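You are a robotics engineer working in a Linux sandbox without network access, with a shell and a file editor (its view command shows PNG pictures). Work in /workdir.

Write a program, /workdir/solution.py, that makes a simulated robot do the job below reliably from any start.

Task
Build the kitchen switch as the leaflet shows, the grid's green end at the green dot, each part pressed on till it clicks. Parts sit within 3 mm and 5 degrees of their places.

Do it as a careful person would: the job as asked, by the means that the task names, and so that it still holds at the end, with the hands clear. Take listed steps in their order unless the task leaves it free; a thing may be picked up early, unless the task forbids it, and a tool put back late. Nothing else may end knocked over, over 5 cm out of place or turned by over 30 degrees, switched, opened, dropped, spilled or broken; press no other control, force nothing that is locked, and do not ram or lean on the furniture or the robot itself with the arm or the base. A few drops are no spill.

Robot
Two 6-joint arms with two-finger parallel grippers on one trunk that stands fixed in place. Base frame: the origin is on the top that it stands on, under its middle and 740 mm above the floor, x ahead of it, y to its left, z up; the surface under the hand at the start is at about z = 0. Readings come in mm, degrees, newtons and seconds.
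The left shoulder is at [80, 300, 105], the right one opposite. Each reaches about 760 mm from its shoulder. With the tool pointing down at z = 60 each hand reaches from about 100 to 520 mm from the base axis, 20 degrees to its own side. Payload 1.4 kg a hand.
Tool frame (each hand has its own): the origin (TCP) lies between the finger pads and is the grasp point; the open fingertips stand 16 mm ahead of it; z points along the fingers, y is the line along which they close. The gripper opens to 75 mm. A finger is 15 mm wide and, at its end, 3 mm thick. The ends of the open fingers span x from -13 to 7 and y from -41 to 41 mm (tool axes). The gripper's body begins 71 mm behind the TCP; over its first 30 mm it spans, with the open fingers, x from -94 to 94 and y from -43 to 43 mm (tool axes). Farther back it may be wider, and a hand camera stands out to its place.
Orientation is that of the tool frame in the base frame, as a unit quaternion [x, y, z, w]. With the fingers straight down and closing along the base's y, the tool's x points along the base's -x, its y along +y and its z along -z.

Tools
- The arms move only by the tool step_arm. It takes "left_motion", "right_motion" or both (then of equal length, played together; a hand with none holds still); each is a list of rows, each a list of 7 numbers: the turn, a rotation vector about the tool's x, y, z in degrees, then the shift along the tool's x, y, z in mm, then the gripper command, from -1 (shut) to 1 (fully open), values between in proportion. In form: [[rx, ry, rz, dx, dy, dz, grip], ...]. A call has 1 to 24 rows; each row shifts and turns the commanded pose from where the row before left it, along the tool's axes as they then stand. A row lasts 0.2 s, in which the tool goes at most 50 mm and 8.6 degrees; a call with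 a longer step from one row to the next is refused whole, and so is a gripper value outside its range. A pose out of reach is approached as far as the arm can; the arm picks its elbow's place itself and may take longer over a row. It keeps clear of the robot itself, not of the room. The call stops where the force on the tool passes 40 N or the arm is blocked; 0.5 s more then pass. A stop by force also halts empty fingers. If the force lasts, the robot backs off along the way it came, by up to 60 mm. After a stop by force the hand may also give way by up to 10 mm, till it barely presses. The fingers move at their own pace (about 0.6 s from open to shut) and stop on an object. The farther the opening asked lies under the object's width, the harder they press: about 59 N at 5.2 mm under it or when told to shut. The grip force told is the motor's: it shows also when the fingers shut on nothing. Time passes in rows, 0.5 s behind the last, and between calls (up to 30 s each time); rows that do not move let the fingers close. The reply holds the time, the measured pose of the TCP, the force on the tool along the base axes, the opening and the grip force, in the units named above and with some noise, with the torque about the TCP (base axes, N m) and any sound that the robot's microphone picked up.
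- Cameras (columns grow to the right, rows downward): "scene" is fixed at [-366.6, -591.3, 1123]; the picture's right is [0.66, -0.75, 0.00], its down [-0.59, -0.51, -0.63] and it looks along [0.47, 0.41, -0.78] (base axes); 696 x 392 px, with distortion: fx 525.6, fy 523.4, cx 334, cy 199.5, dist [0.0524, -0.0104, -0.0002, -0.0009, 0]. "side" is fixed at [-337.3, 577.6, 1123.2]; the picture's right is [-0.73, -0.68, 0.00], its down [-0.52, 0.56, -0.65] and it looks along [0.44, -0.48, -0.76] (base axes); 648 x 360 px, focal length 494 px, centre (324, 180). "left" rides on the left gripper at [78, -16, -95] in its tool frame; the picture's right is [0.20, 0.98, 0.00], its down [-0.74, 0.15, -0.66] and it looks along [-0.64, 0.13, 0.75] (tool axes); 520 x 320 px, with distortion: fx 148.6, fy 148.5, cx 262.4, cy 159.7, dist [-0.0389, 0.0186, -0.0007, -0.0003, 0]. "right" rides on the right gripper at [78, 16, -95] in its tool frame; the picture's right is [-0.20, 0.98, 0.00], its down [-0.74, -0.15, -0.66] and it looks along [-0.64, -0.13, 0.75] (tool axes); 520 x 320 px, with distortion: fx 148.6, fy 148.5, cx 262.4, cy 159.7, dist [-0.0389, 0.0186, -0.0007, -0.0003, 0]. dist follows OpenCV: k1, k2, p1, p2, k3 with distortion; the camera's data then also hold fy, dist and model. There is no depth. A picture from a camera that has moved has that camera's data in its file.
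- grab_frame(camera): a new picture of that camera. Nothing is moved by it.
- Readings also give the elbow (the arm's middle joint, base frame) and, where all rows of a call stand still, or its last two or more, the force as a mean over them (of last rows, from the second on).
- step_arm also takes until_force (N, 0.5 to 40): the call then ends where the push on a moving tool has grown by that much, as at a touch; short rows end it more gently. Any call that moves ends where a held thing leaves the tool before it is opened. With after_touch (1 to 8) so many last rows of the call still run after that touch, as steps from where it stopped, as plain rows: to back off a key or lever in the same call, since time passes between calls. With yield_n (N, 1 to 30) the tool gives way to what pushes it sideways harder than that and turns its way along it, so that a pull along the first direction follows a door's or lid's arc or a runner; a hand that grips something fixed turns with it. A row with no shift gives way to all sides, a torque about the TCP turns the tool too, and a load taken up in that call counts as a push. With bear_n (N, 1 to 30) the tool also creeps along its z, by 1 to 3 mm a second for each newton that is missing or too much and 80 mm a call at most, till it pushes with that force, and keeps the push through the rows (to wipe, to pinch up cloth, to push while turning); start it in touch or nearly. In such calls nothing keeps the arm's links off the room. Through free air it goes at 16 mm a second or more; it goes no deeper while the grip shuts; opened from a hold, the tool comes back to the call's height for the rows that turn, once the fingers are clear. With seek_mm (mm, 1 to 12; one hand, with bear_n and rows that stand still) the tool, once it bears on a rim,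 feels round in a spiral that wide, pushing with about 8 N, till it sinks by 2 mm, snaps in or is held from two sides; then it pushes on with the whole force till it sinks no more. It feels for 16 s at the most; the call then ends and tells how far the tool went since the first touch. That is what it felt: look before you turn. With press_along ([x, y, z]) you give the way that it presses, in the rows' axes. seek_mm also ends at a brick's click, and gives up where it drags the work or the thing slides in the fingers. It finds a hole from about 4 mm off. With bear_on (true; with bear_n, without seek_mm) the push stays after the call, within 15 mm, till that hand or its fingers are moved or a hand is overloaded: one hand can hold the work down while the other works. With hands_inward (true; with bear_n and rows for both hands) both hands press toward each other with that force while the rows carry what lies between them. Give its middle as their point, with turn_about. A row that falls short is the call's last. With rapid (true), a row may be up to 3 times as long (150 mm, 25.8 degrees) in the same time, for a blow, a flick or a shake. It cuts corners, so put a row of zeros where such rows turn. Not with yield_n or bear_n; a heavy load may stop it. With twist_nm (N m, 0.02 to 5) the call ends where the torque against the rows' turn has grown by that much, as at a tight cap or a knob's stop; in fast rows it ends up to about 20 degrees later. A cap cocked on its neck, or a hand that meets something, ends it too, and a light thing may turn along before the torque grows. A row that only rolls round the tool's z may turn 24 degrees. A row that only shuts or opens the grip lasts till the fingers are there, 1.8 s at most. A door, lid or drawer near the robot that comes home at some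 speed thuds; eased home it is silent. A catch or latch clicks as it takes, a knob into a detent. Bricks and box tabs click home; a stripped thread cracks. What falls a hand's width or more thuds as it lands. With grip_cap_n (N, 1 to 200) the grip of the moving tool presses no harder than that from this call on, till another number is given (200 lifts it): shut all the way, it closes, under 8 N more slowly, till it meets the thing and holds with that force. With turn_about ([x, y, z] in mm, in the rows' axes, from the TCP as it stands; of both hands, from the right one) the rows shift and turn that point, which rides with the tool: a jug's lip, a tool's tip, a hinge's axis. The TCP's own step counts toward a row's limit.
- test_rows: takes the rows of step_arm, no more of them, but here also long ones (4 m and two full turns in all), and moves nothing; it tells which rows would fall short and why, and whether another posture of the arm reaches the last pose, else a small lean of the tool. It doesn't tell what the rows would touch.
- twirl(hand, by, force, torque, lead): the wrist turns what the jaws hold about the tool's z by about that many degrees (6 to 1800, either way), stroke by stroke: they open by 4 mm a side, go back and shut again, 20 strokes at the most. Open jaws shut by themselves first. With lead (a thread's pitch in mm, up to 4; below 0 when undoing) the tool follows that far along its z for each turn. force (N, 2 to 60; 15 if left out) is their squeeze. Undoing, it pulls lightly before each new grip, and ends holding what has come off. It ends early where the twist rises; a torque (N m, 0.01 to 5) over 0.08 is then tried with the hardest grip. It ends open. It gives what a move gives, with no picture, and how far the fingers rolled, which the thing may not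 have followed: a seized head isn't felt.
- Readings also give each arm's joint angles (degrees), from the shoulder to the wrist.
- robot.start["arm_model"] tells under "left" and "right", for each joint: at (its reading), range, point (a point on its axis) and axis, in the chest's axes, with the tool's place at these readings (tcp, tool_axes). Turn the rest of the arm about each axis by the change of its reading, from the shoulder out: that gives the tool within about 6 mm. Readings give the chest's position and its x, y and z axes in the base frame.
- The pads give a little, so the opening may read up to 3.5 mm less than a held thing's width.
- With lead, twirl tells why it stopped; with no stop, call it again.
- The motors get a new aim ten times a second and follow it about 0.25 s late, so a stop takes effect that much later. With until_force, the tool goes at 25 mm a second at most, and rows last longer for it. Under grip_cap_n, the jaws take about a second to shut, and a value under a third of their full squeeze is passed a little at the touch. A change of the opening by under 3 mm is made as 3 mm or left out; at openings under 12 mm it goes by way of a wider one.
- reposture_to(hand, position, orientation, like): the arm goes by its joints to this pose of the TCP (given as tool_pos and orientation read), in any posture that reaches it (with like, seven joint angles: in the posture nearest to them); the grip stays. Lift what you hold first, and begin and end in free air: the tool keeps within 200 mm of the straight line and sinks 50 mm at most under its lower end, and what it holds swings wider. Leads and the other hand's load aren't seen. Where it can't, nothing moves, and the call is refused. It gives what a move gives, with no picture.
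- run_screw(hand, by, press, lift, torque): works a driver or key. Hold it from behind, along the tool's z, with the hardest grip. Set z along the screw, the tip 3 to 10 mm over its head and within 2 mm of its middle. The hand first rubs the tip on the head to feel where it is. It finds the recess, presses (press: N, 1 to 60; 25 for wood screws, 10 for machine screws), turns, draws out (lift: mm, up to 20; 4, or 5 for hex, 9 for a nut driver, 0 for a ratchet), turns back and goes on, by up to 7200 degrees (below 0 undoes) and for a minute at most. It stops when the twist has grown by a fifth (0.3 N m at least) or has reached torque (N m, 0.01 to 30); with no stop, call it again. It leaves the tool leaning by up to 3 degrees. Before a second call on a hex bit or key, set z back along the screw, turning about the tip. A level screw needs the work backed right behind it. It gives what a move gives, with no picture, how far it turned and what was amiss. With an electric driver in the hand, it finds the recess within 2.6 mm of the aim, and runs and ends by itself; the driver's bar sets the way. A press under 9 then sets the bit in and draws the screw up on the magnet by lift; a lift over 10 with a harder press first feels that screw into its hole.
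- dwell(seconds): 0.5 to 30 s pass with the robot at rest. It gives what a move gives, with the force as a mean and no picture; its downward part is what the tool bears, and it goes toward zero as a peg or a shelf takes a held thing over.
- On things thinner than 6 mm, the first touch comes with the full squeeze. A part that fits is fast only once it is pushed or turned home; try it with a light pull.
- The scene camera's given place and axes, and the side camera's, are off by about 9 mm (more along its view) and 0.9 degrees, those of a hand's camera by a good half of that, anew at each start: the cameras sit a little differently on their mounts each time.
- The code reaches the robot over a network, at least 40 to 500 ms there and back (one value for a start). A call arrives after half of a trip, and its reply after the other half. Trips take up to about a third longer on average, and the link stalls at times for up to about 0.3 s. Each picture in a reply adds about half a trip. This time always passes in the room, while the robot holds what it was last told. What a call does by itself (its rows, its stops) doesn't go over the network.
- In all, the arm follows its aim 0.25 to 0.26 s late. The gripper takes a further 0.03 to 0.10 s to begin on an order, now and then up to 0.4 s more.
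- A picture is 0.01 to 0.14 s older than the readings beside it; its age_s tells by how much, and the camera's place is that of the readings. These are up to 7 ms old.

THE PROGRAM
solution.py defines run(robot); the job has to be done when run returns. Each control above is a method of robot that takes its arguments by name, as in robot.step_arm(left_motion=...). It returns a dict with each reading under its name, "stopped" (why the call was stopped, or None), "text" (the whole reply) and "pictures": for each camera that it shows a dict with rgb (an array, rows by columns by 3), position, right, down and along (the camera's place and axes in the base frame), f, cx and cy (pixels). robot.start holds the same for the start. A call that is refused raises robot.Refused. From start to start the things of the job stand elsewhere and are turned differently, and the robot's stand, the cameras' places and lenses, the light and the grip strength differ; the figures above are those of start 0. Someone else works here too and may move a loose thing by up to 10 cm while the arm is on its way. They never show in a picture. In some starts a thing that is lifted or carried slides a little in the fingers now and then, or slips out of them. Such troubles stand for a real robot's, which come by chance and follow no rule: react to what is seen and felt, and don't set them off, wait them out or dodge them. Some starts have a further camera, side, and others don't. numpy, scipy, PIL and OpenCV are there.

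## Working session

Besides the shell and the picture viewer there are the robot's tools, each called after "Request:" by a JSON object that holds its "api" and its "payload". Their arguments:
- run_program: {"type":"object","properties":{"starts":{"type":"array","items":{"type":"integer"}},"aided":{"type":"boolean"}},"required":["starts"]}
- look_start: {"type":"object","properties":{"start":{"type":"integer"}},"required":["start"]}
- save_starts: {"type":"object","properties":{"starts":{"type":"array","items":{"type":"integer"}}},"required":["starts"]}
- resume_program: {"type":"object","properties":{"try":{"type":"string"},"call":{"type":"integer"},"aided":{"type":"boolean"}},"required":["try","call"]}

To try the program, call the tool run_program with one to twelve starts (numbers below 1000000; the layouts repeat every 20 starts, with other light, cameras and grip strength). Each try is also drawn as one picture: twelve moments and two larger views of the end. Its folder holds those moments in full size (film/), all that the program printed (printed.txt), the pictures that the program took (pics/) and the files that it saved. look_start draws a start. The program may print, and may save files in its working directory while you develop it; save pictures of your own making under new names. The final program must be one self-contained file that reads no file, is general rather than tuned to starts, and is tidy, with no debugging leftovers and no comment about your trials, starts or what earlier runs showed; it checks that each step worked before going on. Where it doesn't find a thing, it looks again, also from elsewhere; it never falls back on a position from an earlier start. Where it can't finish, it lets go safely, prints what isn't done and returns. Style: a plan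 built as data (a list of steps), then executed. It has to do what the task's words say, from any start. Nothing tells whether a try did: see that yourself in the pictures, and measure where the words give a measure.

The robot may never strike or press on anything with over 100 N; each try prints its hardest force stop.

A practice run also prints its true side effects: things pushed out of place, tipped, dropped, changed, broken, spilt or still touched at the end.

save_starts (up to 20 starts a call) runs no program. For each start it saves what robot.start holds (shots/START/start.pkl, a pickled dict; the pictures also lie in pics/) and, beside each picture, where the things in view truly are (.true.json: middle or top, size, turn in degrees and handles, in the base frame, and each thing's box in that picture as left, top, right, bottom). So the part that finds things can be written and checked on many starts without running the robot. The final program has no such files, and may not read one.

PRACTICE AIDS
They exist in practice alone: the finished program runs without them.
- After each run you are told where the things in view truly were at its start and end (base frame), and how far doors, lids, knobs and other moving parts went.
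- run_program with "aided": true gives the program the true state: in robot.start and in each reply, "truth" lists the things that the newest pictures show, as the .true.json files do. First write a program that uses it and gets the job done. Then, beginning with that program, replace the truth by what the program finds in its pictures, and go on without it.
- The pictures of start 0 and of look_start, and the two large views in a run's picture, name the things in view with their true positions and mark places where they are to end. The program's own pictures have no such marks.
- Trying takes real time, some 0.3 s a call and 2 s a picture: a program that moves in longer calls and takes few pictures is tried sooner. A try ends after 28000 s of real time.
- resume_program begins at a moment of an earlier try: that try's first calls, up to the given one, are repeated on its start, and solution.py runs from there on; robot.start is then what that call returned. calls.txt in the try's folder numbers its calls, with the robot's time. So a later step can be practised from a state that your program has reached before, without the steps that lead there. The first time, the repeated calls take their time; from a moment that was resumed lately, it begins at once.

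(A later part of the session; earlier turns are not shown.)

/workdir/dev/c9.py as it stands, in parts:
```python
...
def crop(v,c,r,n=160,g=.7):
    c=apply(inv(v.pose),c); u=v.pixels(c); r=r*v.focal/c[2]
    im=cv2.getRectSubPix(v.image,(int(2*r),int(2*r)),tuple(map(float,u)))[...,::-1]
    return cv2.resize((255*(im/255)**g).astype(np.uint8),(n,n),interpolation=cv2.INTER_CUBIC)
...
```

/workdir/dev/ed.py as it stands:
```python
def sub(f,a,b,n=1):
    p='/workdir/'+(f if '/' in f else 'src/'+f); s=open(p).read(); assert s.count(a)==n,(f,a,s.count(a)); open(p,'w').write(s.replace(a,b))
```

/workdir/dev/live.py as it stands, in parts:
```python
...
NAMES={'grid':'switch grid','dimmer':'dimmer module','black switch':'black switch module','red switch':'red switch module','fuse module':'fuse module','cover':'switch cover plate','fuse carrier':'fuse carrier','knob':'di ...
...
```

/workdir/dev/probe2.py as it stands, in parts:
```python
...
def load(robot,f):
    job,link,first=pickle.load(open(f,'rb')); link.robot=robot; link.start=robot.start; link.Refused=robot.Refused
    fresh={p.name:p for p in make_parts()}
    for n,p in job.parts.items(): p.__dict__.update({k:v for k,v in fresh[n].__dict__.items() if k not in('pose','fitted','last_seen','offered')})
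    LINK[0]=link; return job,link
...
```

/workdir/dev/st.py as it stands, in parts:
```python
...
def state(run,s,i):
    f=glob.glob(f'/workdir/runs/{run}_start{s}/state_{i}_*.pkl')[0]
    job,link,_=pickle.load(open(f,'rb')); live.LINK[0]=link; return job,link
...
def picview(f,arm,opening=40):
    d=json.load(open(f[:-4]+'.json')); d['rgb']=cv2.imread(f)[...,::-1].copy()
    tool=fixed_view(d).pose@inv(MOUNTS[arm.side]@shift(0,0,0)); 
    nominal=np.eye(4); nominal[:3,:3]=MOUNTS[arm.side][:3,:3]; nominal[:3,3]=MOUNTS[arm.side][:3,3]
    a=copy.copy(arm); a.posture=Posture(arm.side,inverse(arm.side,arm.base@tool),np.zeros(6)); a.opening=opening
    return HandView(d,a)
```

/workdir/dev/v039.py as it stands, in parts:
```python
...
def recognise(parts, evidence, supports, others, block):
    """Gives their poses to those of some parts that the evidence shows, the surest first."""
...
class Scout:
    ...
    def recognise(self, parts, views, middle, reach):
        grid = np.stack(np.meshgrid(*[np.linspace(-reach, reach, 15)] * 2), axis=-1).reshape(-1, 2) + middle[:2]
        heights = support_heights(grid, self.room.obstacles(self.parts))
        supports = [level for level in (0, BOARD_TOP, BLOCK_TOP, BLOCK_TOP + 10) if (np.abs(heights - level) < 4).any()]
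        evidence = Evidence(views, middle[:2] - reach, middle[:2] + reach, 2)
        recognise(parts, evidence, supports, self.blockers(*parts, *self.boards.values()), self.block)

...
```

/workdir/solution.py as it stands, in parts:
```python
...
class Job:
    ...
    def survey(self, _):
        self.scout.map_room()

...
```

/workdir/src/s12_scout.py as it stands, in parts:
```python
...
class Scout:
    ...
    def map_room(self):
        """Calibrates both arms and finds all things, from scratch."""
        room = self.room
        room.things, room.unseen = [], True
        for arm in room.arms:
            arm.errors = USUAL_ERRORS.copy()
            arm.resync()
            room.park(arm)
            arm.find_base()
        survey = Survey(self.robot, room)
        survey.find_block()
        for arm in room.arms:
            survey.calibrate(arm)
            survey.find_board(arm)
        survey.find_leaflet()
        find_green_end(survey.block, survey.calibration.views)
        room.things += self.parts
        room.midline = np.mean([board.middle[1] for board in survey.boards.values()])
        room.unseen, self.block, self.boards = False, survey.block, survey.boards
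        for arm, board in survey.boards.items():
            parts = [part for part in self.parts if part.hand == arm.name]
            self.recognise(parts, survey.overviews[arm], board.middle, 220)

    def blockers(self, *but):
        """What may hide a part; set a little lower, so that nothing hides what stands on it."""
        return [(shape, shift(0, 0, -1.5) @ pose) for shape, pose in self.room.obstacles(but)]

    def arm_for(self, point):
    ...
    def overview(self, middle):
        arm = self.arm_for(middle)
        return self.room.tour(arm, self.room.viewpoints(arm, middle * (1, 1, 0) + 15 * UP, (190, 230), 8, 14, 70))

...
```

View /tmp/last.png

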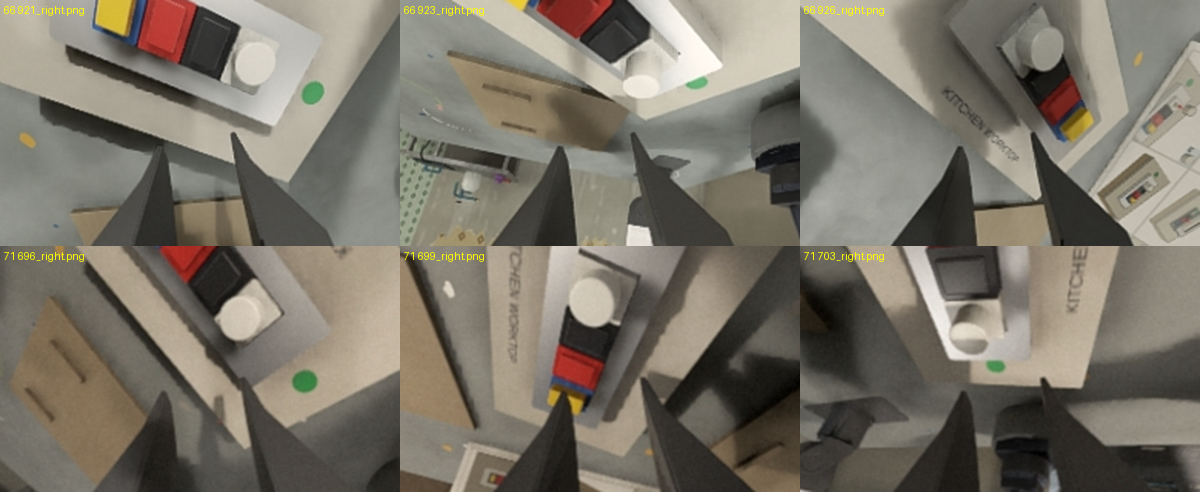

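Request:
{"api": "run_program", "payload": {"starts": [51,61,62,63,67,68,69,70]}}

```text
start 51: the program ran to its end; ended at 1708 s after 675 calls; force stops 0; side effects: none; picture: runs/040_start51/film.png
truly, at the start (base frame, mm): switch mounting block middle [251.0, -36.0, 23.0], turned -13.0 degrees; switch grid middle [402.0, 144.0, 18.0], turned 77.0 degrees; dimmer module middle [304.0, -220.0, 21.0], turned -163.0 degrees; black switch module middle [309.0, -388.0, 20.0], turned 125.0 degrees; red switch module middle [227.0, -322.0, 20.0], turned 179.0 degrees; fuse module middle [391.0, -305.0, 20.0], turned -44.0 degrees; switch cover plate middle [261.0, 239.0, 16.0], turned -32.0 degrees; fuse carrier middle [438.0, -249.0, 16.0], turned -87.0 degrees; dimmer knob middle [327.0, -288.0, 17.0], turned -134.0 degrees; switch module board middle [336.0, -303.0, 13.0], turned -94.0 degrees; switch frame board middle [339.0, 220.0, 9.0], turned -107.0 degrees; switch leaflet middle [594.0, -29.0, 133.0], turned -91.0 degrees
truly, at the end (base frame, mm): switch mounting block middle [251.0, -36.0, 23.0], turned -13.0 degrees; switch grid middle [251.0, -36.0, 47.0], turned -13.0 degrees; dimmer module middle [215.0, -28.0, 53.0], turned 167.0 degrees; black switch module middle [239.0, -34.0, 49.0], turned 167.0 degrees; red switch module middle [263.0, -39.0, 49.0], turned 167.0 degrees; fuse module middle [287.0, -44.0, 48.0], turned 167.0 degrees; switch cover plate middle [251.0, -36.0, 52.0], turned -12.0 degrees; fuse carrier middle [287.0, -44.0, 64.0], turned 167.0 degrees; dimmer knob middle [215.0, -28.0, 74.0], turned 102.0 degrees; switch module board middle [336.0, -303.0, 13.0], turned -94.0 degrees; switch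 frame board middle [339.0, 220.0, 9.0], turned -107.0 degrees
Done.

start 61: the program ran to its end; ended at 1816 s after 689 calls; force stops 0; side effects: none; picture: runs/040_start61/film.png
truly, at the start (base frame, mm): switch mounting block middle [244.0, -83.0, 23.0], turned 154.0 degrees; switch grid middle [388.0, 257.0, 16.0], turned 71.0 degrees; dimmer module middle [227.0, -416.0, 21.0], turned -19.0 degrees; black switch module middle [433.0, -424.0, 20.0], turned -98.0 degrees; red switch module middle [425.0, -290.0, 20.0], turned 41.0 degrees; fuse module middle [327.0, -432.0, 20.0], turned -123.0 degrees; switch cover plate middle [221.0, 241.0, 16.0], turned 44.0 degrees; fuse carrier middle [276.0, -352.0, 16.0], turned 166.0 degrees; dimmer knob middle [222.0, -314.0, 17.0], turned 29.0 degrees; switch module board middle [331.0, -337.0, 13.0], turned -90.0 degrees; switch frame board middle [292.0, 212.0, 9.0], turned -84.0 degrees; switch leaflet middle [561.0, 8.0, 133.0], turned -88.0 degrees
truly, at the end (base frame, mm): switch mounting block middle [244.0, -83.0, 23.0], turned 154.0 degrees; switch grid middle [244.0, -83.0, 47.0], turned 154.0 degrees; dimmer module middle [277.0, -99.0, 53.0], turned 154.0 degrees; black switch module middle [255.0, -88.0, 49.0], turned 154.0 degrees; red switch module middle [233.0, -77.0, 49.0], turned 155.0 degrees; fuse module middle [211.0, -67.0, 48.0], turned 155.0 degrees; switch cover plate middle [244.0, -83.0, 52.0], turned -26.0 degrees; fuse carrier middle [211.0, -67.0, 64.0], turned 154.0 degrees; dimmer knob middle [277.0, -99.0, 75.0], turned 58.0 degrees; switch module board middle [331.0, -336.0, 13.0], turned -90.0 degrees; switch frame board middle [292.0, 212.0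, 9.0], turned -84.0 degrees
fit fuse carrier: the fuse carrier slipped out of the fingers
Done.

start 62: the program ran to its end; ended at 1791 s after 699 calls; force stops 0; side effects: none; picture: runs/040_start62/film.png
truly, at the start (base frame, mm): switch mounting block middle [346.0, 111.0, 23.0], turned -9.0 degrees; switch grid middle [418.0, 374.0, 17.0], turned -92.0 degrees; dimmer module middle [264.0, -121.0, 21.0], turned 62.0 degrees; black switch module middle [235.0, -271.0, 20.0], turned 15.0 degrees; red switch module middle [405.0, -124.0, 20.0], turned -98.0 degrees; fuse module middle [426.0, -209.0, 20.0], turned 163.0 degrees; switch cover plate middle [248.0, 391.0, 16.0], turned 141.0 degrees; fuse carrier middle [376.0, -278.0, 16.0], turned 87.0 degrees; dimmer knob middle [279.0, -235.0, 17.0], turned 158.0 degrees; switch frame board middle [331.0, 344.0, 9.0], turned -77.0 degrees; switch module board middle [333.0, -192.0, 13.0], turned -94.0 degrees; switch leaflet middle [594.0, 55.0, 133.0], turned -91.0 degrees
truly, at the end (base frame, mm): switch mounting block middle [346.0, 111.0, 23.0], turned -9.0 degrees; switch grid middle [346.0, 111.0, 47.0], turned -9.0 degrees; dimmer module middle [310.0, 117.0, 53.0], turned 171.0 degrees; black switch module middle [334.0, 113.0, 49.0], turned 170.0 degrees; red switch module middle [358.0, 109.0, 49.0], turned 171.0 degrees; fuse module middle [382.0, 105.0, 48.0], turned 171.0 degrees; switch cover plate middle [346.0, 111.0, 52.0], turned 171.0 degrees; fuse carrier middle [382.0, 105.0, 64.0], turned 171.0 degrees; dimmer knob middle [310.0, 117.0, 75.0], turned -28.0 degrees; switch frame board middle [331.0, 344.0, 9.0], turned -77.0 degrees; switch module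 board middle [333.0, -192.0, 13.0], turned -94.0 degrees
Done.

start 63: the program ran to its end; ended at 1980 s after 804 calls; force stops 0; side effects: none; picture: runs/040_start63/film.png
truly, at the start (base frame, mm): switch mounting block middle [244.0, 11.0, 23.0], turned 180.0 degrees; switch grid middle [343.0, 311.0, 18.0], turned -73.0 degrees; dimmer module middle [378.0, -324.0, 21.0], turned 11.0 degrees; black switch module middle [289.0, -254.0, 20.0], turned 172.0 degrees; red switch module middle [254.0, -197.0, 20.0], turned -69.0 degrees; fuse module middle [317.0, -321.0, 20.0], turned -18.0 degrees; switch cover plate middle [191.0, 242.0, 16.0], turned 54.0 degrees; fuse carrier middle [280.0, -158.0, 16.0], turned -86.0 degrees; dimmer knob middle [226.0, -142.0, 17.0], turned -17.0 degrees; switch frame board middle [292.0, 269.0, 9.0], turned -94.0 degrees; switch module board middle [288.0, -237.0, 13.0], turned -87.0 degrees; switch leaflet middle [548.0, 11.0, 133.0], turned -92.0 degrees
truly, at the end (base frame, mm): switch mounting block middle [244.0, 11.0, 23.0], turned 180.0 degrees; dimmer module middle [281.0, 11.0, 53.0], turned 180.0 degrees; black switch module middle [256.0, 11.0, 49.0], turned 180.0 degrees; red switch module middle [232.0, 11.0, 50.0], turned -1.0 degrees; fuse module middle [207.0, 11.0, 48.0], turned -1.0 degrees; switch cover plate middle [244.0, 11.0, 52.0], turned -180.0 degrees; fuse carrier middle [207.0, 12.0, 64.0], turned 180.0 degrees; dimmer knob middle [281.0, 11.0, 74.0], turned 53.0 degrees; switch frame board middle [292.0, 269.0, 9.0], turned -94.0 degrees; switch module board middle [289.0, -237.0, 13.0], turned -86.0 degrees
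fit red switch: the red switch doesn't go in
Done.

start 67: the program ran to its end; ended at 2009 s after 720 calls; force stops 0; side effects: none; picture: runs/040_start67/film.png
truly, at the start (base frame, mm): switch mounting block middle [248.0, -32.0, 23.0], turned -45.0 degrees; switch grid middle [384.0, 277.0, 18.0], turned -131.0 degrees; dimmer module middle [420.0, -318.0, 21.0], turned -110.0 degrees; black switch module middle [279.0, -238.0, 20.0], turned -161.0 degrees; red switch module middle [347.0, -390.0, 17.0], turned -81.0 degrees; fuse module middle [337.0, -233.0, 20.0], turned 28.0 degrees; switch cover plate middle [235.0, 304.0, 16.0], turned 122.0 degrees; fuse carrier middle [394.0, -239.0, 16.0], turned 48.0 degrees; dimmer knob middle [444.0, -171.0, 12.0], turned -106.0 degrees; switch module board middle [330.0, -280.0, 13.0], turned -90.0 degrees; switch frame board middle [333.0, 242.0, 9.0], turned -103.0 degrees; switch leaflet middle [591.0, -80.0, 133.0], turned -90.0 degrees
truly, at the end (base frame, mm): switch mounting block middle [248.0, -32.0, 23.0], turned -45.0 degrees; switch grid middle [248.0, -32.0, 47.0], turned -45.0 degrees; dimmer module middle [222.0, -6.0, 53.0], turned 135.0 degrees; black switch module middle [239.0, -23.0, 49.0], turned 135.0 degrees; red switch module middle [257.0, -40.0, 49.0], turned -45.0 degrees; fuse module middle [274.0, -58.0, 48.0], turned -45.0 degrees; switch cover plate middle [248.0, -32.0, 52.0], turned 135.0 degrees; fuse carrier middle [274.0, -58.0, 64.0], turned -46.0 degrees; dimmer knob middle [222.0, -6.0, 75.0], turned -164.0 degrees; switch module board middle [330.0, -280.0, 13.0], turned -90.0 degrees; switch frame board middle [333.0, 242.0, 9.0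], turned -103.0 degrees; switch leaflet middle [591.0, -80.0, 133.0], turned -90.0 degrees
fit grid: the grid slipped out of the fingers
fit dimmer: something is in the way of putting the dimmer down
Done.

start 68: the program ran to its end; ended at 1698 s after 676 calls; force stops 0; side effects: none; picture: runs/040_start68/film.png
truly, at the start (base frame, mm): switch mounting block middle [299.0, -16.0, 23.0], turned 171.0 degrees; switch grid middle [430.0, 181.0, 16.0], turned 100.0 degrees; dimmer module middle [339.0, -276.0, 21.0], turned 117.0 degrees; black switch module middle [271.0, -269.0, 20.0], turned 106.0 degrees; red switch module middle [397.0, -245.0, 20.0], turned -172.0 degrees; fuse module middle [429.0, -305.0, 20.0], turned 98.0 degrees; switch cover plate middle [258.0, 230.0, 16.0], turned -41.0 degrees; fuse carrier middle [335.0, -384.0, 11.0], turned -109.0 degrees; dimmer knob middle [222.0, -247.0, 17.0], turned -112.0 degrees; switch module board middle [329.0, -273.0, 13.0], turned -94.0 degrees; switch frame board middle [330.0, 226.0, 9.0], turned -97.0 degrees; switch leaflet middle [598.0, -40.0, 133.0], turned -88.0 degrees
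truly, at the end (base frame, mm): switch mounting block middle [299.0, -16.0, 23.0], turned 171.0 degrees; switch grid middle [299.0, -16.0, 47.0], turned 171.0 degrees; dimmer module middle [335.0, -22.0, 53.0], turned 171.0 degrees; black switch module middle [312.0, -18.0, 49.0], turned 170.0 degrees; red switch module middle [287.0, -14.0, 49.0], turned 171.0 degrees; fuse module middle [263.0, -10.0, 48.0], turned 171.0 degrees; switch cover plate middle [299.0, -16.0, 52.0], turned -9.0 degrees; fuse carrier middle [263.0, -10.0, 64.0], turned 171.0 degrees; dimmer knob middle [335.0, -22.0, 75.0], turned -143.0 degrees; switch module board middle [329.0, -273.0, 13.0], turned -94.0 degrees; switch frame board middle [330.0, 226.0, 9.0], turned -97.0 degrees
Done.

start 69: the program ran to its end; ended at 1447 s after 615 calls; force stops 0; side effects: none; picture: runs/040_start69/film.png
truly, at the start (base frame, mm): switch mounting block middle [236.0, -79.0, 23.0], turned -38.0 degrees; switch grid middle [432.0, 200.0, 16.0], turned 81.0 degrees; dimmer module middle [248.0, -423.0, 21.0], turned 24.0 degrees; black switch module middle [310.0, -430.0, 20.0], turned -142.0 degrees; red switch module middle [331.0, -330.0, 20.0], turned -167.0 degrees; fuse module middle [437.0, -265.0, 20.0], turned 14.0 degrees; switch cover plate middle [227.0, 213.0, 16.0], turned 135.0 degrees; fuse carrier middle [385.0, -424.0, 16.0], turned 13.0 degrees; dimmer knob middle [296.0, -273.0, 17.0], turned -68.0 degrees; switch module board middle [346.0, -337.0, 13.0], turned -83.0 degrees; switch frame board middle [330.0, 170.0, 9.0], turned -90.0 degrees; switch leaflet middle [603.0, -53.0, 133.0], turned -89.0 degrees
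truly, at the end (base frame, mm): switch mounting block middle [236.0, -79.0, 23.0], turned -38.0 degrees; switch grid middle [236.0, -79.0, 47.0], turned -37.0 degrees; dimmer module middle [207.0, -57.0, 53.0], turned -38.0 degrees; black switch module middle [226.0, -71.0, 49.0], turned 143.0 degrees; red switch module middle [246.0, -86.0, 49.0], turned 143.0 degrees; fuse module middle [265.0, -101.0, 48.0], turned -38.0 degrees; switch cover plate middle [236.0, -79.0, 52.0], turned 143.0 degrees; fuse carrier middle [265.0, -101.0, 64.0], turned -38.0 degrees; dimmer knob middle [207.0, -57.0, 74.0], turned 141.0 degrees; switch module board middle [346.0, -337.0, 13.0], turned -83.0 degrees; switch frame board middle [330.0, 170.0, 9.0], turned -90.0 degrees
Done.

start 70: the program ran to its end; ended at 2354 s after 925 calls; force stops 0; side effects: none; picture: runs/040_start70/film.png
truly, at the start (base frame, mm): switch mounting block middle [346.0, -74.0, 23.0], turned 38.0 degrees; switch grid middle [387.0, 172.0, 17.0], turned -79.0 degrees; dimmer module middle [384.0, -428.0, 18.0], turned -88.0 degrees; black switch module middle [327.0, -313.0, 20.0], turned 118.0 degrees; red switch module middle [278.0, -239.0, 20.0], turned 131.0 degrees; fuse module middle [251.0, -411.0, 20.0], turned -127.0 degrees; switch cover plate middle [252.0, 264.0, 16.0], turned -39.0 degrees; fuse carrier middle [401.0, -302.0, 16.0], turned 177.0 degrees; dimmer knob middle [336.0, -231.0, 17.0], turned -54.0 degrees; switch module board middle [346.0, -324.0, 13.0], turned -82.0 degrees; switch frame board middle [318.0, 207.0, 9.0], turned -96.0 degrees; switch leaflet middle [590.0, -80.0, 133.0], turned -90.0 degrees
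truly, at the end (base frame, mm): switch mounting block middle [346.0, -74.0, 23.0], turned 38.0 degrees; switch grid middle [346.0, -74.0, 47.0], turned 38.0 degrees; dimmer module middle [317.0, -97.0, 53.0], turned 39.0 degrees; black switch module middle [336.0, -81.0, 49.0], turned 38.0 degrees; red switch module middle [356.0, -66.0, 49.0], turned -141.0 degrees; fuse module middle [375.0, -51.0, 48.0], turned 38.0 degrees; switch cover plate middle [346.0, -74.0, 52.0], turned -142.0 degrees; fuse carrier middle [375.0, -51.0, 64.0], turned -141.0 degrees; dimmer knob middle [317.0, -97.0, 74.0], turned -73.0 degrees; switch module board middle [346.0, -324.0, 13.0], turned -82.0 degrees; switch frame board middle [318.0, 207.0, 9.0], turned -96.0 degrees; switch leaflet middle [590.0, -80.0, 133.0], turned -90.0 degrees
fit grid: the grid slipped out of the fingers
fit dimmer: the dimmer slipped out of the fingers
fit black switch: the black switch wasn't caught well
fit black switch: the black switch is no longer where it was
Done.
```

```bash
cd /workdir; python3 - <<'EOF'
import glob,json,os,numpy as np
for s,a,b in((63,140,215),(67,200,330)):
    print('\n',s)
    fs=sorted(glob.glob(f'runs/040_start{s}/pics/*.json'),key=lambda f:int(os.path.basename(f).split('_')[0]))
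    for f in fs:
        d=json.load(open(f)); n=int(os.path.basename(f).split('_')[0])
        if a<n<b: print(os.path.basename(f)[:-5][:5],np.round(d['position']).astype(int),end=' ')
EOF
```

```text
 63
143_r [ 189 -359  223] 146_r [ 317 -440  200] 148_r [ 414 -310  214] 150_r [ 224 -262  224] 152_r [ 236 -307  235] 158_l [335 202 132] 161_l [330 294 177] 163_l [305 436 134] 168_l [316 337 191] 171_l [389 217 174] 176_l [398 219 124] 179_l [391 218 174] 182_l [145   6 195] 197_l [175   8 195] 205_l [157  32 179] 208_l [275  14 228] 210_l [158 -20 172] 213_l [276  95 201] 
 67
202_l [459 275 184] 204_l [375 174 198] 207_l [277 207 205] 209_l [378 198 119] 212_l [253 343 120] 215_l [268 352 138] 217_l [380 304 198] 221_l [363 281 171] 229_l [372 280 133] 232_l [366 278 170] 235_l [387 491 148] 243_l [356 416 162] 245_l [327 528  96] 247_l [350 450 166] 250_l [384 377 142] 254_l [432 355 158] 257_l [436 357 115] 260_l [433 355 157] 263_l [185  21 194] 274_r [206  25 194] 285_r [199 -57 199] 288_r [201 -46 208] 291_r [149   8 152] 295_r [ 310 -117  164] 297_r [ 358 -375  133] 299_r [ 372 -309  163] 302_r [ 368 -348  140] 304_r [ 329 -248  111] 309_r [ 396 -318  194] 313_r [ 398 -317  154] 316_r [ 389 -320  192] 319_r [ 338 -387   60] 325_r [ 199 -395   54] 
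```

```bash
cd /workdir; python3 - <<'EOF'
import glob
from PIL import Image, ImageDraw
items=[(63,208),(63,213),(67,313),(67,316),(67,319),(67,325)]
W,H=400,300
M=Image.new('RGB',(3*W,2*H))
for i,(s,n) in enumerate(items):
    im=Image.open(glob.glob(f'runs/040_start{s}/pics/{n:03d}_*.png')[0]).convert('RGB'); w,h=im.size
    im=im.crop((w//2-120,h//2-120,w//2+120,h//2+60)).resize((W,H),Image.LANCZOS)
    ImageDraw.Draw(im).text((4,4),f'{s} {n}',fill=(255,255,0)); M.paste(im,((i%3)*W,(i//3)*H))
M.save('/tmp/last.png')
import json,os,numpy as np
fs=sorted(glob.glob(f'runs/040_start67/pics/*.json'),key=lambda f:int(os.path.basename(f).split('_')[0]))
for f in fs:
    d=json.load(open(f)); n=int(os.path.basename(f).split('_')[0])
    if 315<n<370: print(os.path.basename(f)[:-5][:5],np.round(d['position']).astype(int),np.round(d['along'],2),end=' ')
EOF
```

```text
316_r [ 389 -320  192] [ 0.35  0.16 -0.92] 319_r [ 338 -387   60] [0.59 0.79 0.18] 325_r [ 199 -395   54] [0.89 0.4  0.24] 332_r [ 248 -315  165] [ 0.08 -0.36 -0.93] 334_r [ 266 -253  112] [ 0.03 -0.93 -0.36] 336_r [ 360 -249  118] [-0.21 -0.91 -0.37] 340_r [ 304 -430  139] [ 0.3   0.85 -0.43] 343_r [ 226 -364  181] [ 0.74  0.21 -0.64] 346_r [ 237 -365  153] [ 0.6   0.22 -0.77] 349_r [ 225 -364  182] [ 0.74  0.21 -0.64] 351_r [180  49 225] [ 0.37 -0.49 -0.79] 365_r [181  48 220] [ 0.4  -0.49 -0.78] 
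```

View /tmp/last.png

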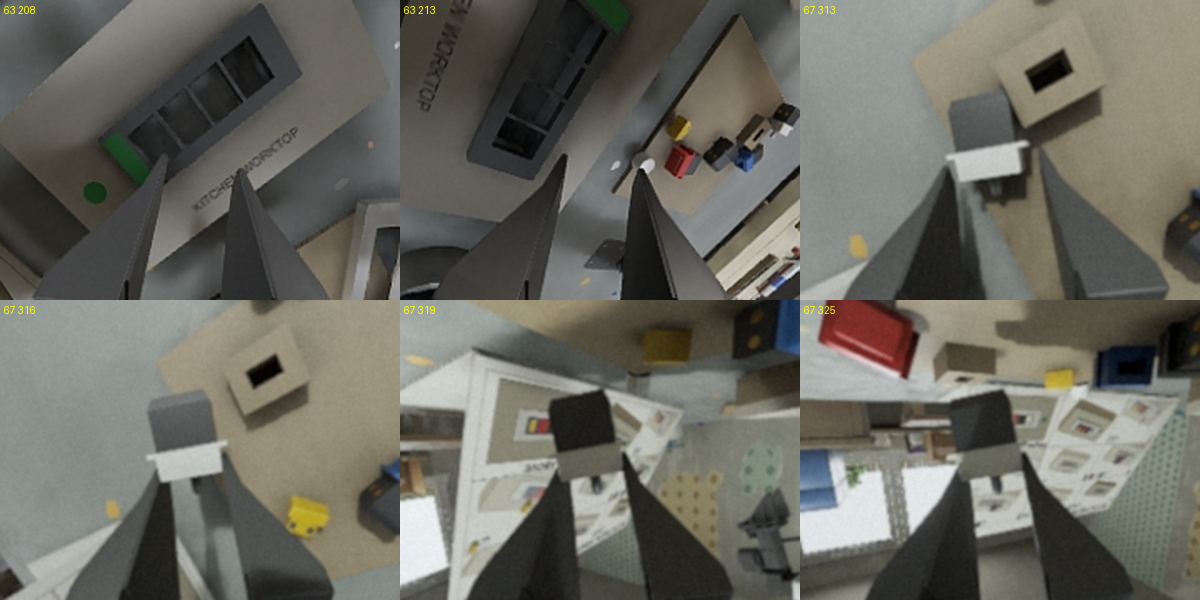

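```bash
cd /workdir/dev; cat > t53.py <<'EOF'
from st import *
for d in sorted(glob.glob('/workdir/runs/03*_start*')):
    run,s=d.split('/')[3].split('_start')
    if not glob.glob(d+'/state_1_*'): continue
    out=[]
    for i in range(1,9):
        if not glob.glob(d+f'/state_{i}_*'): continue
        job,link=state(run,s,i); row=[]
        for n,p in job.parts.items():
            t=link.truth.get(NAMES[n])
            if p.fitted or not t: continue
            if p.pose is None: row.append(n+' ?')
            else:
                e=np.linalg.norm(p.middle-t.get('centre',t.get('top')))
                if e>12: row.append('%s %.0f'%(n,e))
        if row and (not out or row!=last): out.append('%d:%s'%(i,','.join(row)))
        last=row
    if out: print(run,s,*out)
EOF
python3 t53.py
```

```text
031 39 4:knob 90
035 23 1:dimmer ?
035 26 1:dimmer ?,fuse module ?
035 28 3:black switch 74
038 58 1:dimmer ?,black switch ?
```

```bash
cd /workdir/dev; cat > t54.py <<'EOF'
from st import *
for m in list(sys.modules.values()):
    if getattr(m,'note',None) is live.note: m.note=lambda *a:None
for run,s in (('035',23),('035',26),('038',58)):
    d=f'/workdir/runs/{run}_start{s}'; job,link=state(run,s,1); arm=job.room.arms[1]
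    num=lambda f:int(f.split('/')[-1].split('_')[0])
    fs=sorted(glob.glob(d+'/pics/*right.png'),key=num)
    calls=[l.split() for l in open(d+'/calls.txt')]
    k=sum(c[-1]=='grab_frame' and int(c[0])<=link.n for c in calls if c and c[0].isdigit())
    allf=[f for f in sorted(glob.glob(d+'/pics/*.png'),key=num) if num(f)>0][:k]
    V=[picview(f,arm,75) for f in allf if f.endswith('right.png')][-9:]
    miss=[p for p in job.parts.values() if p.pose is None]
    job.scout.recognise(miss,V,job.scout.boards[arm].middle,220)
    print(run,s,[(p.name,round(p.merit,2),None if p.pose is None else np.round(p.middle-link.truth[NAMES[p.name]]['centre'],1)) for p in miss])
EOF
python3 t54.py
```

```text
035 23 [('dimmer', np.float64(0.1), None)]
035 26 [('dimmer', np.float64(0.04), None), ('fuse module', np.float64(0.48), array([ 0.1, -1. , -1.1]))]
038 58 [('dimmer', np.float64(0.38), array([-0.2,  0.5,  1.3])), ('black switch', np.float64(0.33), array([-0.2,  1.3,  1.9]))]
```

```bash
cd /workdir; python3 - <<'EOF'
import sys;sys.path[:0]=['dev']
from ed import sub
sub('s12_scout.py','''            self.recognise(parts, survey.overviews[arm], board.middle, 220)
''','''            self.recognise(parts, survey.overviews[arm], board.middle, 220)
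            for _ in range(2):
                missing = [part for part in parts if part.pose is None]
                if missing:
                    self.recognise(missing, self.overview(board.middle) or survey.overviews[arm], board.middle, 220)
''')
EOF
python3 dev/build.py; python3 dev/unused.py solution.py; awk 'length>120' solution.py | wc -l; python3 -c "import solution; print('ok')"; cp solution.py dev/v041.py; sed -n 1,28p solution.py; grep -n "DEV\|note(\|shot(\|open(\|layout\|trial\|truth" solution.py | head; grep -n "^\s*#" solution.py | grep -v -- "-----" | cut -c1-150
```

```text
2398 lines
unused []
undefined ['trouble', 'sides']
no doc ['clearance']
twice []
0
ok
"""Builds the kitchen switch of the leaflet on its mounting block.

Each arm first calibrates itself on the block and on its own fingers. Things are found by
fitting solid models to the edges in the hand cameras' pictures. Every part is then carried
to its place in one or more planned grasps, set in by eye and pressed till it clicks.
Lengths are in mm, angles in degrees, poses are 4 x 4 matrices.
"""
import copy
import itertools
from collections import namedtuple
from functools import cached_property, lru_cache

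import cv2
import numpy as np
from scipy.linalg import block_diag, eigh
from scipy.optimize import least_squares
from scipy.spatial import ConvexHull

# ------------------------------------------------------------------------------- geometry

UP = np.array([0.0, 0.0, 1.0])
DOWNWARD = np.diag([-1.0, 1.0, -1.0, 1.0])


def unit(v):
    return np.asarray(v, float) / np.linalg.norm(v)


327:# The hand, in the tool's frame. A finger's levels: z, far x, inner y and outer y beyond half the opening.
539:# Tints as log(red / green), log(blue / green), counted from those of the boards' wood.
666:# An arm's errors: joint offsets, flex per N m, play, the camera's seat and the arm's stand.
1049:# The trunk's foot, its pole, which leans back, its head and the feet of the arms.
1055:# To both sides of the work's midline the table ends, and higher furniture may stand there.
1060:# Till the room has been seen, the hands keep above the work and out of the table's far side.
```

Request:
{"api": "run_program", "payload": {"starts": [72,75,76,77,79,83,86,87]}}

```text
start 72: the program ran to its end; ended at 1844 s after 737 calls; force stops 1, the hardest at 40 N; side effects: none; picture: runs/041_start72/film.png
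truly, at the start (base frame, mm): switch mounting block middle [258.0, 59.0, 23.0], turned -79.0 degrees; switch grid middle [381.0, 284.0, 18.0], turned 79.0 degrees; dimmer module middle [334.0, -195.0, 21.0], turned -156.0 degrees; black switch module middle [425.0, -175.0, 20.0], turned -88.0 degrees; red switch module middle [308.0, -124.0, 20.0], turned 169.0 degrees; fuse module middle [249.0, -175.0, 20.0], turned 43.0 degrees; switch cover plate middle [237.0, 378.0, 16.0], turned 84.0 degrees; fuse carrier middle [379.0, -111.0, 16.0], turned 170.0 degrees; dimmer knob middle [320.0, -298.0, 10.0], turned 45.0 degrees; switch frame board middle [320.0, 331.0, 9.0], turned -92.0 degrees; switch module board middle [330.0, -180.0, 13.0], turned -90.0 degrees; switch leaflet middle [600.0, 99.0, 133.0], turned -88.0 degrees
truly, at the end (base frame, mm): switch mounting block middle [258.0, 59.0, 23.0], turned -79.0 degrees; switch grid middle [258.0, 59.0, 47.0], turned -79.0 degrees; dimmer module middle [251.0, 95.0, 53.0], turned -79.0 degrees; black switch module middle [255.0, 71.0, 49.0], turned -79.0 degrees; red switch module middle [260.0, 47.0, 49.0], turned -80.0 degrees; fuse module middle [264.0, 23.0, 48.0], turned -80.0 degrees; switch cover plate middle [258.0, 59.0, 52.0], turned -79.0 degrees; fuse carrier middle [264.0, 23.0, 64.0], turned -80.0 degrees; dimmer knob middle [251.0, 95.0, 75.0], turned -3.0 degrees; switch frame board middle [320.0, 331.0, 9.0], turned -92.0 degrees; switch module board middle [330.0, -180.0, 13.0], turned -90.0 degrees; switch leaflet middle [600.0, 99.0, 133.0], turned -88.0 degrees
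Done.

start 75: the program ran to its end; ended at 2156 s after 767 calls; force stops 0; side effects: none; picture: runs/041_start75/film.png
truly, at the start (base frame, mm): switch mounting block middle [298.0, 59.0, 23.0], turned -89.0 degrees; switch grid middle [374.0, 264.0, 18.0], turned 28.0 degrees; dimmer module middle [292.0, -223.0, 21.0], turned 130.0 degrees; black switch module middle [333.0, -293.0, 17.0], turned -92.0 degrees; red switch module middle [206.0, -154.0, 18.0], turned 178.0 degrees; fuse module middle [349.0, -106.0, 20.0], turned -70.0 degrees; switch cover plate middle [251.0, 405.0, 16.0], turned 110.0 degrees; fuse carrier middle [225.0, -106.0, 16.0], turned -16.0 degrees; dimmer knob middle [331.0, -159.0, 17.0], turned -15.0 degrees; switch frame board middle [305.0, 340.0, 9.0], turned -99.0 degrees; switch module board middle [322.0, -181.0, 13.0], turned -92.0 degrees; switch leaflet middle [593.0, 74.0, 133.0], turned -90.0 degrees
truly, at the end (base frame, mm): switch mounting block middle [298.0, 59.0, 23.0], turned -89.0 degrees; switch grid middle [298.0, 59.0, 47.0], turned -89.0 degrees; dimmer module middle [297.0, 95.0, 53.0], turned 91.0 degrees; black switch module middle [298.0, 71.0, 49.0], turned -88.0 degrees; red switch module middle [298.0, 46.0, 49.0], turned -89.0 degrees; fuse module middle [299.0, 22.0, 48.0], turned 91.0 degrees; switch cover plate middle [298.0, 59.0, 52.0], turned -89.0 degrees; fuse carrier middle [299.0, 22.0, 64.0], turned -89.0 degrees; dimmer knob middle [297.0, 95.0, 75.0], turned -174.0 degrees; switch frame board middle [305.0, 340.0, 9.0], turned -99.0 degrees; switch module board middle [323.0, -180.0, 13.0], turned -92.0 degrees; switch leaflet middle [593.0, 74.0,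 133.0], turned -90.0 degrees
fit dimmer: the dimmer isn't seen where it should be
fit red switch: the red switch wasn't caught well
Done.

start 76: the program ran to its end; ended at 1566 s after 673 calls; force stops 0; side effects: none; picture: runs/041_start76/film.png
truly, at the start (base frame, mm): switch mounting block middle [346.0, -5.0, 23.0], turned 172.0 degrees; switch grid middle [413.0, 183.0, 18.0], turned 138.0 degrees; dimmer module middle [226.0, -364.0, 21.0], turned -24.0 degrees; black switch module middle [333.0, -290.0, 20.0], turned -18.0 degrees; red switch module middle [322.0, -208.0, 20.0], turned 126.0 degrees; fuse module middle [281.0, -280.0, 20.0], turned -172.0 degrees; switch cover plate middle [235.0, 221.0, 16.0], turned 37.0 degrees; fuse carrier middle [416.0, -207.0, 16.0], turned 60.0 degrees; dimmer knob middle [262.0, -212.0, 17.0], turned -142.0 degrees; switch frame board middle [339.0, 240.0, 9.0], turned -94.0 degrees; switch module board middle [328.0, -269.0, 13.0], turned -91.0 degrees; switch leaflet middle [590.0, -30.0, 133.0], turned -90.0 degrees
truly, at the end (base frame, mm): switch mounting block middle [346.0, -5.0, 23.0], turned 172.0 degrees; switch grid middle [346.0, -5.0, 47.0], turned 172.0 degrees; dimmer module middle [383.0, -9.0, 53.0], turned 172.0 degrees; black switch module middle [358.0, -6.0, 49.0], turned 172.0 degrees; red switch module middle [334.0, -3.0, 50.0], turned 172.0 degrees; fuse module middle [310.0, 0.0, 48.0], turned 172.0 degrees; switch cover plate middle [346.0, -5.0, 52.0], turned -8.0 degrees; fuse carrier middle [310.0, 0.0, 64.0], turned 172.0 degrees; dimmer knob middle [383.0, -9.0, 74.0], turned -107.0 degrees; switch module board middle [328.0, -269.0,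 13.0], turned -91.0 degrees; switch frame board middle [339.0, 240.0, 9.0], turned -94.0 degrees
Done.

start 77: the program ran to its end; ended at 1760 s after 738 calls; force stops 0; side effects: none; picture: runs/041_start77/film.png
truly, at the start (base frame, mm): switch mounting block middle [246.0, -31.0, 23.0], turned 164.0 degrees; switch grid middle [387.0, 178.0, 17.0], turned -48.0 degrees; dimmer module middle [316.0, -301.0, 21.0], turned 16.0 degrees; black switch module middle [255.0, -334.0, 29.0], turned -88.0 degrees; red switch module middle [316.0, -240.0, 20.0], turned -48.0 degrees; fuse module middle [417.0, -236.0, 20.0], turned -91.0 degrees; switch cover plate middle [221.0, 216.0, 16.0], turned 123.0 degrees; fuse carrier middle [339.0, -365.0, 16.0], turned -135.0 degrees; dimmer knob middle [242.0, -272.0, 17.0], turned -140.0 degrees; switch module board middle [313.0, -272.0, 13.0], turned -88.0 degrees; switch frame board middle [311.0, 223.0, 9.0], turned -89.0 degrees; switch leaflet middle [581.0, -57.0, 133.0], turned -86.0 degrees
truly, at the end (base frame, mm): switch mounting block middle [186.0, -30.0, 23.0], turned 165.0 degrees; switch grid middle [186.0, -30.0, 47.0], turned 166.0 degrees; dimmer module middle [221.0, -39.0, 53.0], turned 166.0 degrees; black switch module middle [197.0, -33.0, 49.0], turned -14.0 degrees; red switch module middle [174.0, -27.0, 49.0], turned -14.0 degrees; fuse module middle [150.0, -21.0, 48.0], turned 166.0 degrees; switch cover plate middle [186.0, -30.0, 52.0], turned 166.0 degrees; fuse carrier middle [150.0, -22.0, 64.0], turned -15.0 degrees; dimmer knob middle [221.0, -39.0, 74.0], turned -40.0 degrees; switch module board middle [314.0, -272.0, 13.0], turned -88.0 degrees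; switch frame board middle [311.0, 223.0, 9.0], turned -89.0 degrees; switch leaflet middle [581.0, -57.0, 133.0], turned -86.0 degrees
survey table: the left arm's views of the block don't agree
Done.

start 79: the program ran to its end; ended at 1850 s after 731 calls; force stops 0; side effects: none; picture: runs/041_start79/film.png
truly, at the start (base frame, mm): switch mounting block middle [310.0, 70.0, 23.0], turned -90.0 degrees; switch grid middle [417.0, 365.0, 12.0], turned -157.0 degrees; dimmer module middle [274.0, -99.0, 21.0], turned -108.0 degrees; black switch module middle [229.0, -214.0, 20.0], turned 73.0 degrees; red switch module middle [434.0, -142.0, 20.0], turned 42.0 degrees; fuse module middle [230.0, -291.0, 17.0], turned -79.0 degrees; switch cover plate middle [320.0, 247.0, 16.0], turned 2.0 degrees; fuse carrier middle [358.0, -202.0, 16.0], turned -147.0 degrees; dimmer knob middle [319.0, -244.0, 17.0], turned 134.0 degrees; switch frame board middle [324.0, 340.0, 9.0], turned -89.0 degrees; switch module board middle [330.0, -180.0, 13.0], turned -90.0 degrees; switch leaflet middle [584.0, 19.0, 133.0], turned -93.0 degrees
truly, at the end (base frame, mm): switch mounting block middle [310.0, 70.0, 23.0], turned -90.0 degrees; switch grid middle [310.0, 70.0, 47.0], turned -90.0 degrees; dimmer module middle [310.0, 107.0, 53.0], turned 91.0 degrees; black switch module middle [310.0, 82.0, 49.0], turned -90.0 degrees; red switch module middle [310.0, 58.0, 49.0], turned -90.0 degrees; fuse module middle [310.0, 33.0, 48.0], turned -90.0 degrees; switch cover plate middle [310.0, 70.0, 52.0], turned -90.0 degrees; fuse carrier middle [310.0, 33.0, 64.0], turned -90.0 degrees; dimmer knob middle [310.0, 107.0, 74.0], turned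 174.0 degrees; switch frame board middle [324.0, 340.0, 9.0], turned -89.0 degrees; switch module board middle [330.0, -180.0, 13.0], turned -90.0 degrees
fit cover: the cover slipped out of the fingers
Done.

start 83: the program ran to its end; ended at 1844 s after 737 calls; force stops 0; side effects: none; picture: runs/041_start83/film.png
truly, at the start (base frame, mm): switch mounting block middle [244.0, 11.0, 23.0], turned 180.0 degrees; switch grid middle [343.0, 311.0, 18.0], turned -73.0 degrees; dimmer module middle [378.0, -324.0, 21.0], turned 11.0 degrees; black switch module middle [289.0, -254.0, 20.0], turned 172.0 degrees; red switch module middle [254.0, -197.0, 20.0], turned -69.0 degrees; fuse module middle [317.0, -321.0, 20.0], turned -18.0 degrees; switch cover plate middle [191.0, 242.0, 16.0], turned 54.0 degrees; fuse carrier middle [280.0, -158.0, 16.0], turned -86.0 degrees; dimmer knob middle [226.0, -142.0, 17.0], turned -17.0 degrees; switch frame board middle [292.0, 269.0, 9.0], turned -94.0 degrees; switch module board middle [288.0, -237.0, 13.0], turned -87.0 degrees; switch leaflet middle [548.0, 11.0, 133.0], turned -92.0 degrees
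truly, at the end (base frame, mm): switch mounting block middle [244.0, 11.0, 23.0], turned 180.0 degrees; switch grid middle [244.0, 11.0, 47.0], turned -180.0 degrees; dimmer module middle [281.0, 11.0, 53.0], turned -180.0 degrees; black switch module middle [256.0, 11.0, 49.0], turned -180.0 degrees; red switch module middle [232.0, 11.0, 49.0], turned 0.0 degrees; fuse module middle [207.0, 11.0, 48.0], turned 0.0 degrees; switch cover plate middle [244.0, 11.0, 52.0], turned -180.0 degrees; fuse carrier middle [207.0, 11.0, 64.0], turned -180.0 degrees; dimmer knob middle [281.0, 11.0, 74.0], turned -166.0 degrees; switch frame board middle [292.0, 269.0, 9.0], turned -94.0 degrees; switch module board middle [289.0, -237.0, 13.0], turned -86.0 degrees
Done.

start 86: the program ran to its end; ended at 1813 s after 750 calls; force stops 0; side effects: none; picture: runs/041_start86/film.png
truly, at the start (base frame, mm): switch mounting block middle [249.0, -115.0, 23.0], turned -30.0 degrees; switch grid middle [364.0, 132.0, 19.0], turned -94.0 degrees; dimmer module middle [341.0, -484.0, 19.0], turned -104.0 degrees; black switch module middle [299.0, -399.0, 20.0], turned 134.0 degrees; red switch module middle [373.0, -295.0, 20.0], turned 110.0 degrees; fuse module middle [412.0, -486.0, 17.0], turned -78.0 degrees; switch cover plate middle [279.0, 222.0, 16.0], turned 92.0 degrees; fuse carrier middle [420.0, -405.0, 16.0], turned 101.0 degrees; dimmer knob middle [225.0, -257.0, 10.0], turned -178.0 degrees; switch module board middle [319.0, -377.0, 13.0], turned -89.0 degrees; switch leaflet middle [583.0, -222.0, 133.0], turned -93.0 degrees; switch frame board middle [314.0, 135.0, 9.0], turned -94.0 degrees
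truly, at the end (base frame, mm): switch mounting block middle [249.0, -115.0, 23.0], turned -30.0 degrees; switch grid middle [249.0, -115.0, 47.0], turned -30.0 degrees; dimmer module middle [217.0, -97.0, 53.0], turned -30.0 degrees; black switch module middle [238.0, -109.0, 49.0], turned 150.0 degrees; red switch module middle [259.0, -122.0, 50.0], turned 150.0 degrees; fuse module middle [281.0, -134.0, 48.0], turned -31.0 degrees; switch cover plate middle [249.0, -115.0, 52.0], turned 149.0 degrees; fuse carrier middle [280.0, -134.0, 64.0], turned -32.0 degrees; dimmer knob middle [217.0, -97.0, 75.0], turned -100.0 degrees; switch module board middle [319.0, -377.0, 13.0], turned -89.0 degrees; switch frame board middle [311.0, 135.0, 9.0], turned -94.0 degrees; switch leaflet middle [583.0, -222.0, 133.0], turned -93.0 degrees
fit black switch: the black switch is no longer where it was
Done.

start 87: the program ran to its end; ended at 2199 s after 998 calls; force stops 0; side effects: none; picture: runs/041_start87/film.png
truly, at the start (base frame, mm): switch mounting block middle [248.0, -32.0, 23.0], turned -45.0 degrees; switch grid middle [384.0, 277.0, 18.0], turned -131.0 degrees; dimmer module middle [420.0, -318.0, 21.0], turned -110.0 degrees; black switch module middle [279.0, -238.0, 20.0], turned -161.0 degrees; red switch module middle [347.0, -390.0, 17.0], turned -81.0 degrees; fuse module middle [337.0, -233.0, 20.0], turned 28.0 degrees; switch cover plate middle [235.0, 304.0, 16.0], turned 122.0 degrees; fuse carrier middle [394.0, -239.0, 16.0], turned 48.0 degrees; dimmer knob middle [444.0, -171.0, 12.0], turned -106.0 degrees; switch module board middle [330.0, -280.0, 13.0], turned -90.0 degrees; switch frame board middle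 [333.0, 242.0, 9.0], turned -103.0 degrees; switch leaflet middle [591.0, -80.0, 133.0], turned -90.0 degrees
truly, at the end (base frame, mm): switch mounting block middle [248.0, -32.0, 23.0], turned -45.0 degrees; switch grid middle [248.0, -32.0, 47.0], turned -45.0 degrees; dimmer module middle [222.0, -6.0, 53.0], turned 135.0 degrees; black switch module middle [239.0, -23.0, 49.0], turned 135.0 degrees; red switch module middle [257.0, -41.0, 49.0], turned -46.0 degrees; fuse module middle [274.0, -58.0, 48.0], turned -45.0 degrees; switch cover plate middle [248.0, -32.0, 52.0], turned 135.0 degrees; fuse carrier middle [274.0, -58.0, 64.0], turned -46.0 degrees; dimmer knob middle [222.0, -6.0, 74.0], turned -123.0 degrees; switch module board middle [330.0, -280.0, 13.0], turned -90.0 degrees; switch frame board middle [333.0, 242.0, 9.0], turned -103.0 degrees; switch leaflet middle [591.0, -80.0, 133.0], turned -90.0 degrees
fit black switch: the black switch doesn't go in
fit fuse module: the fuse module doesn't go in
Done.
```

```bash
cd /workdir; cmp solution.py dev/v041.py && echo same
```

```text
same
```

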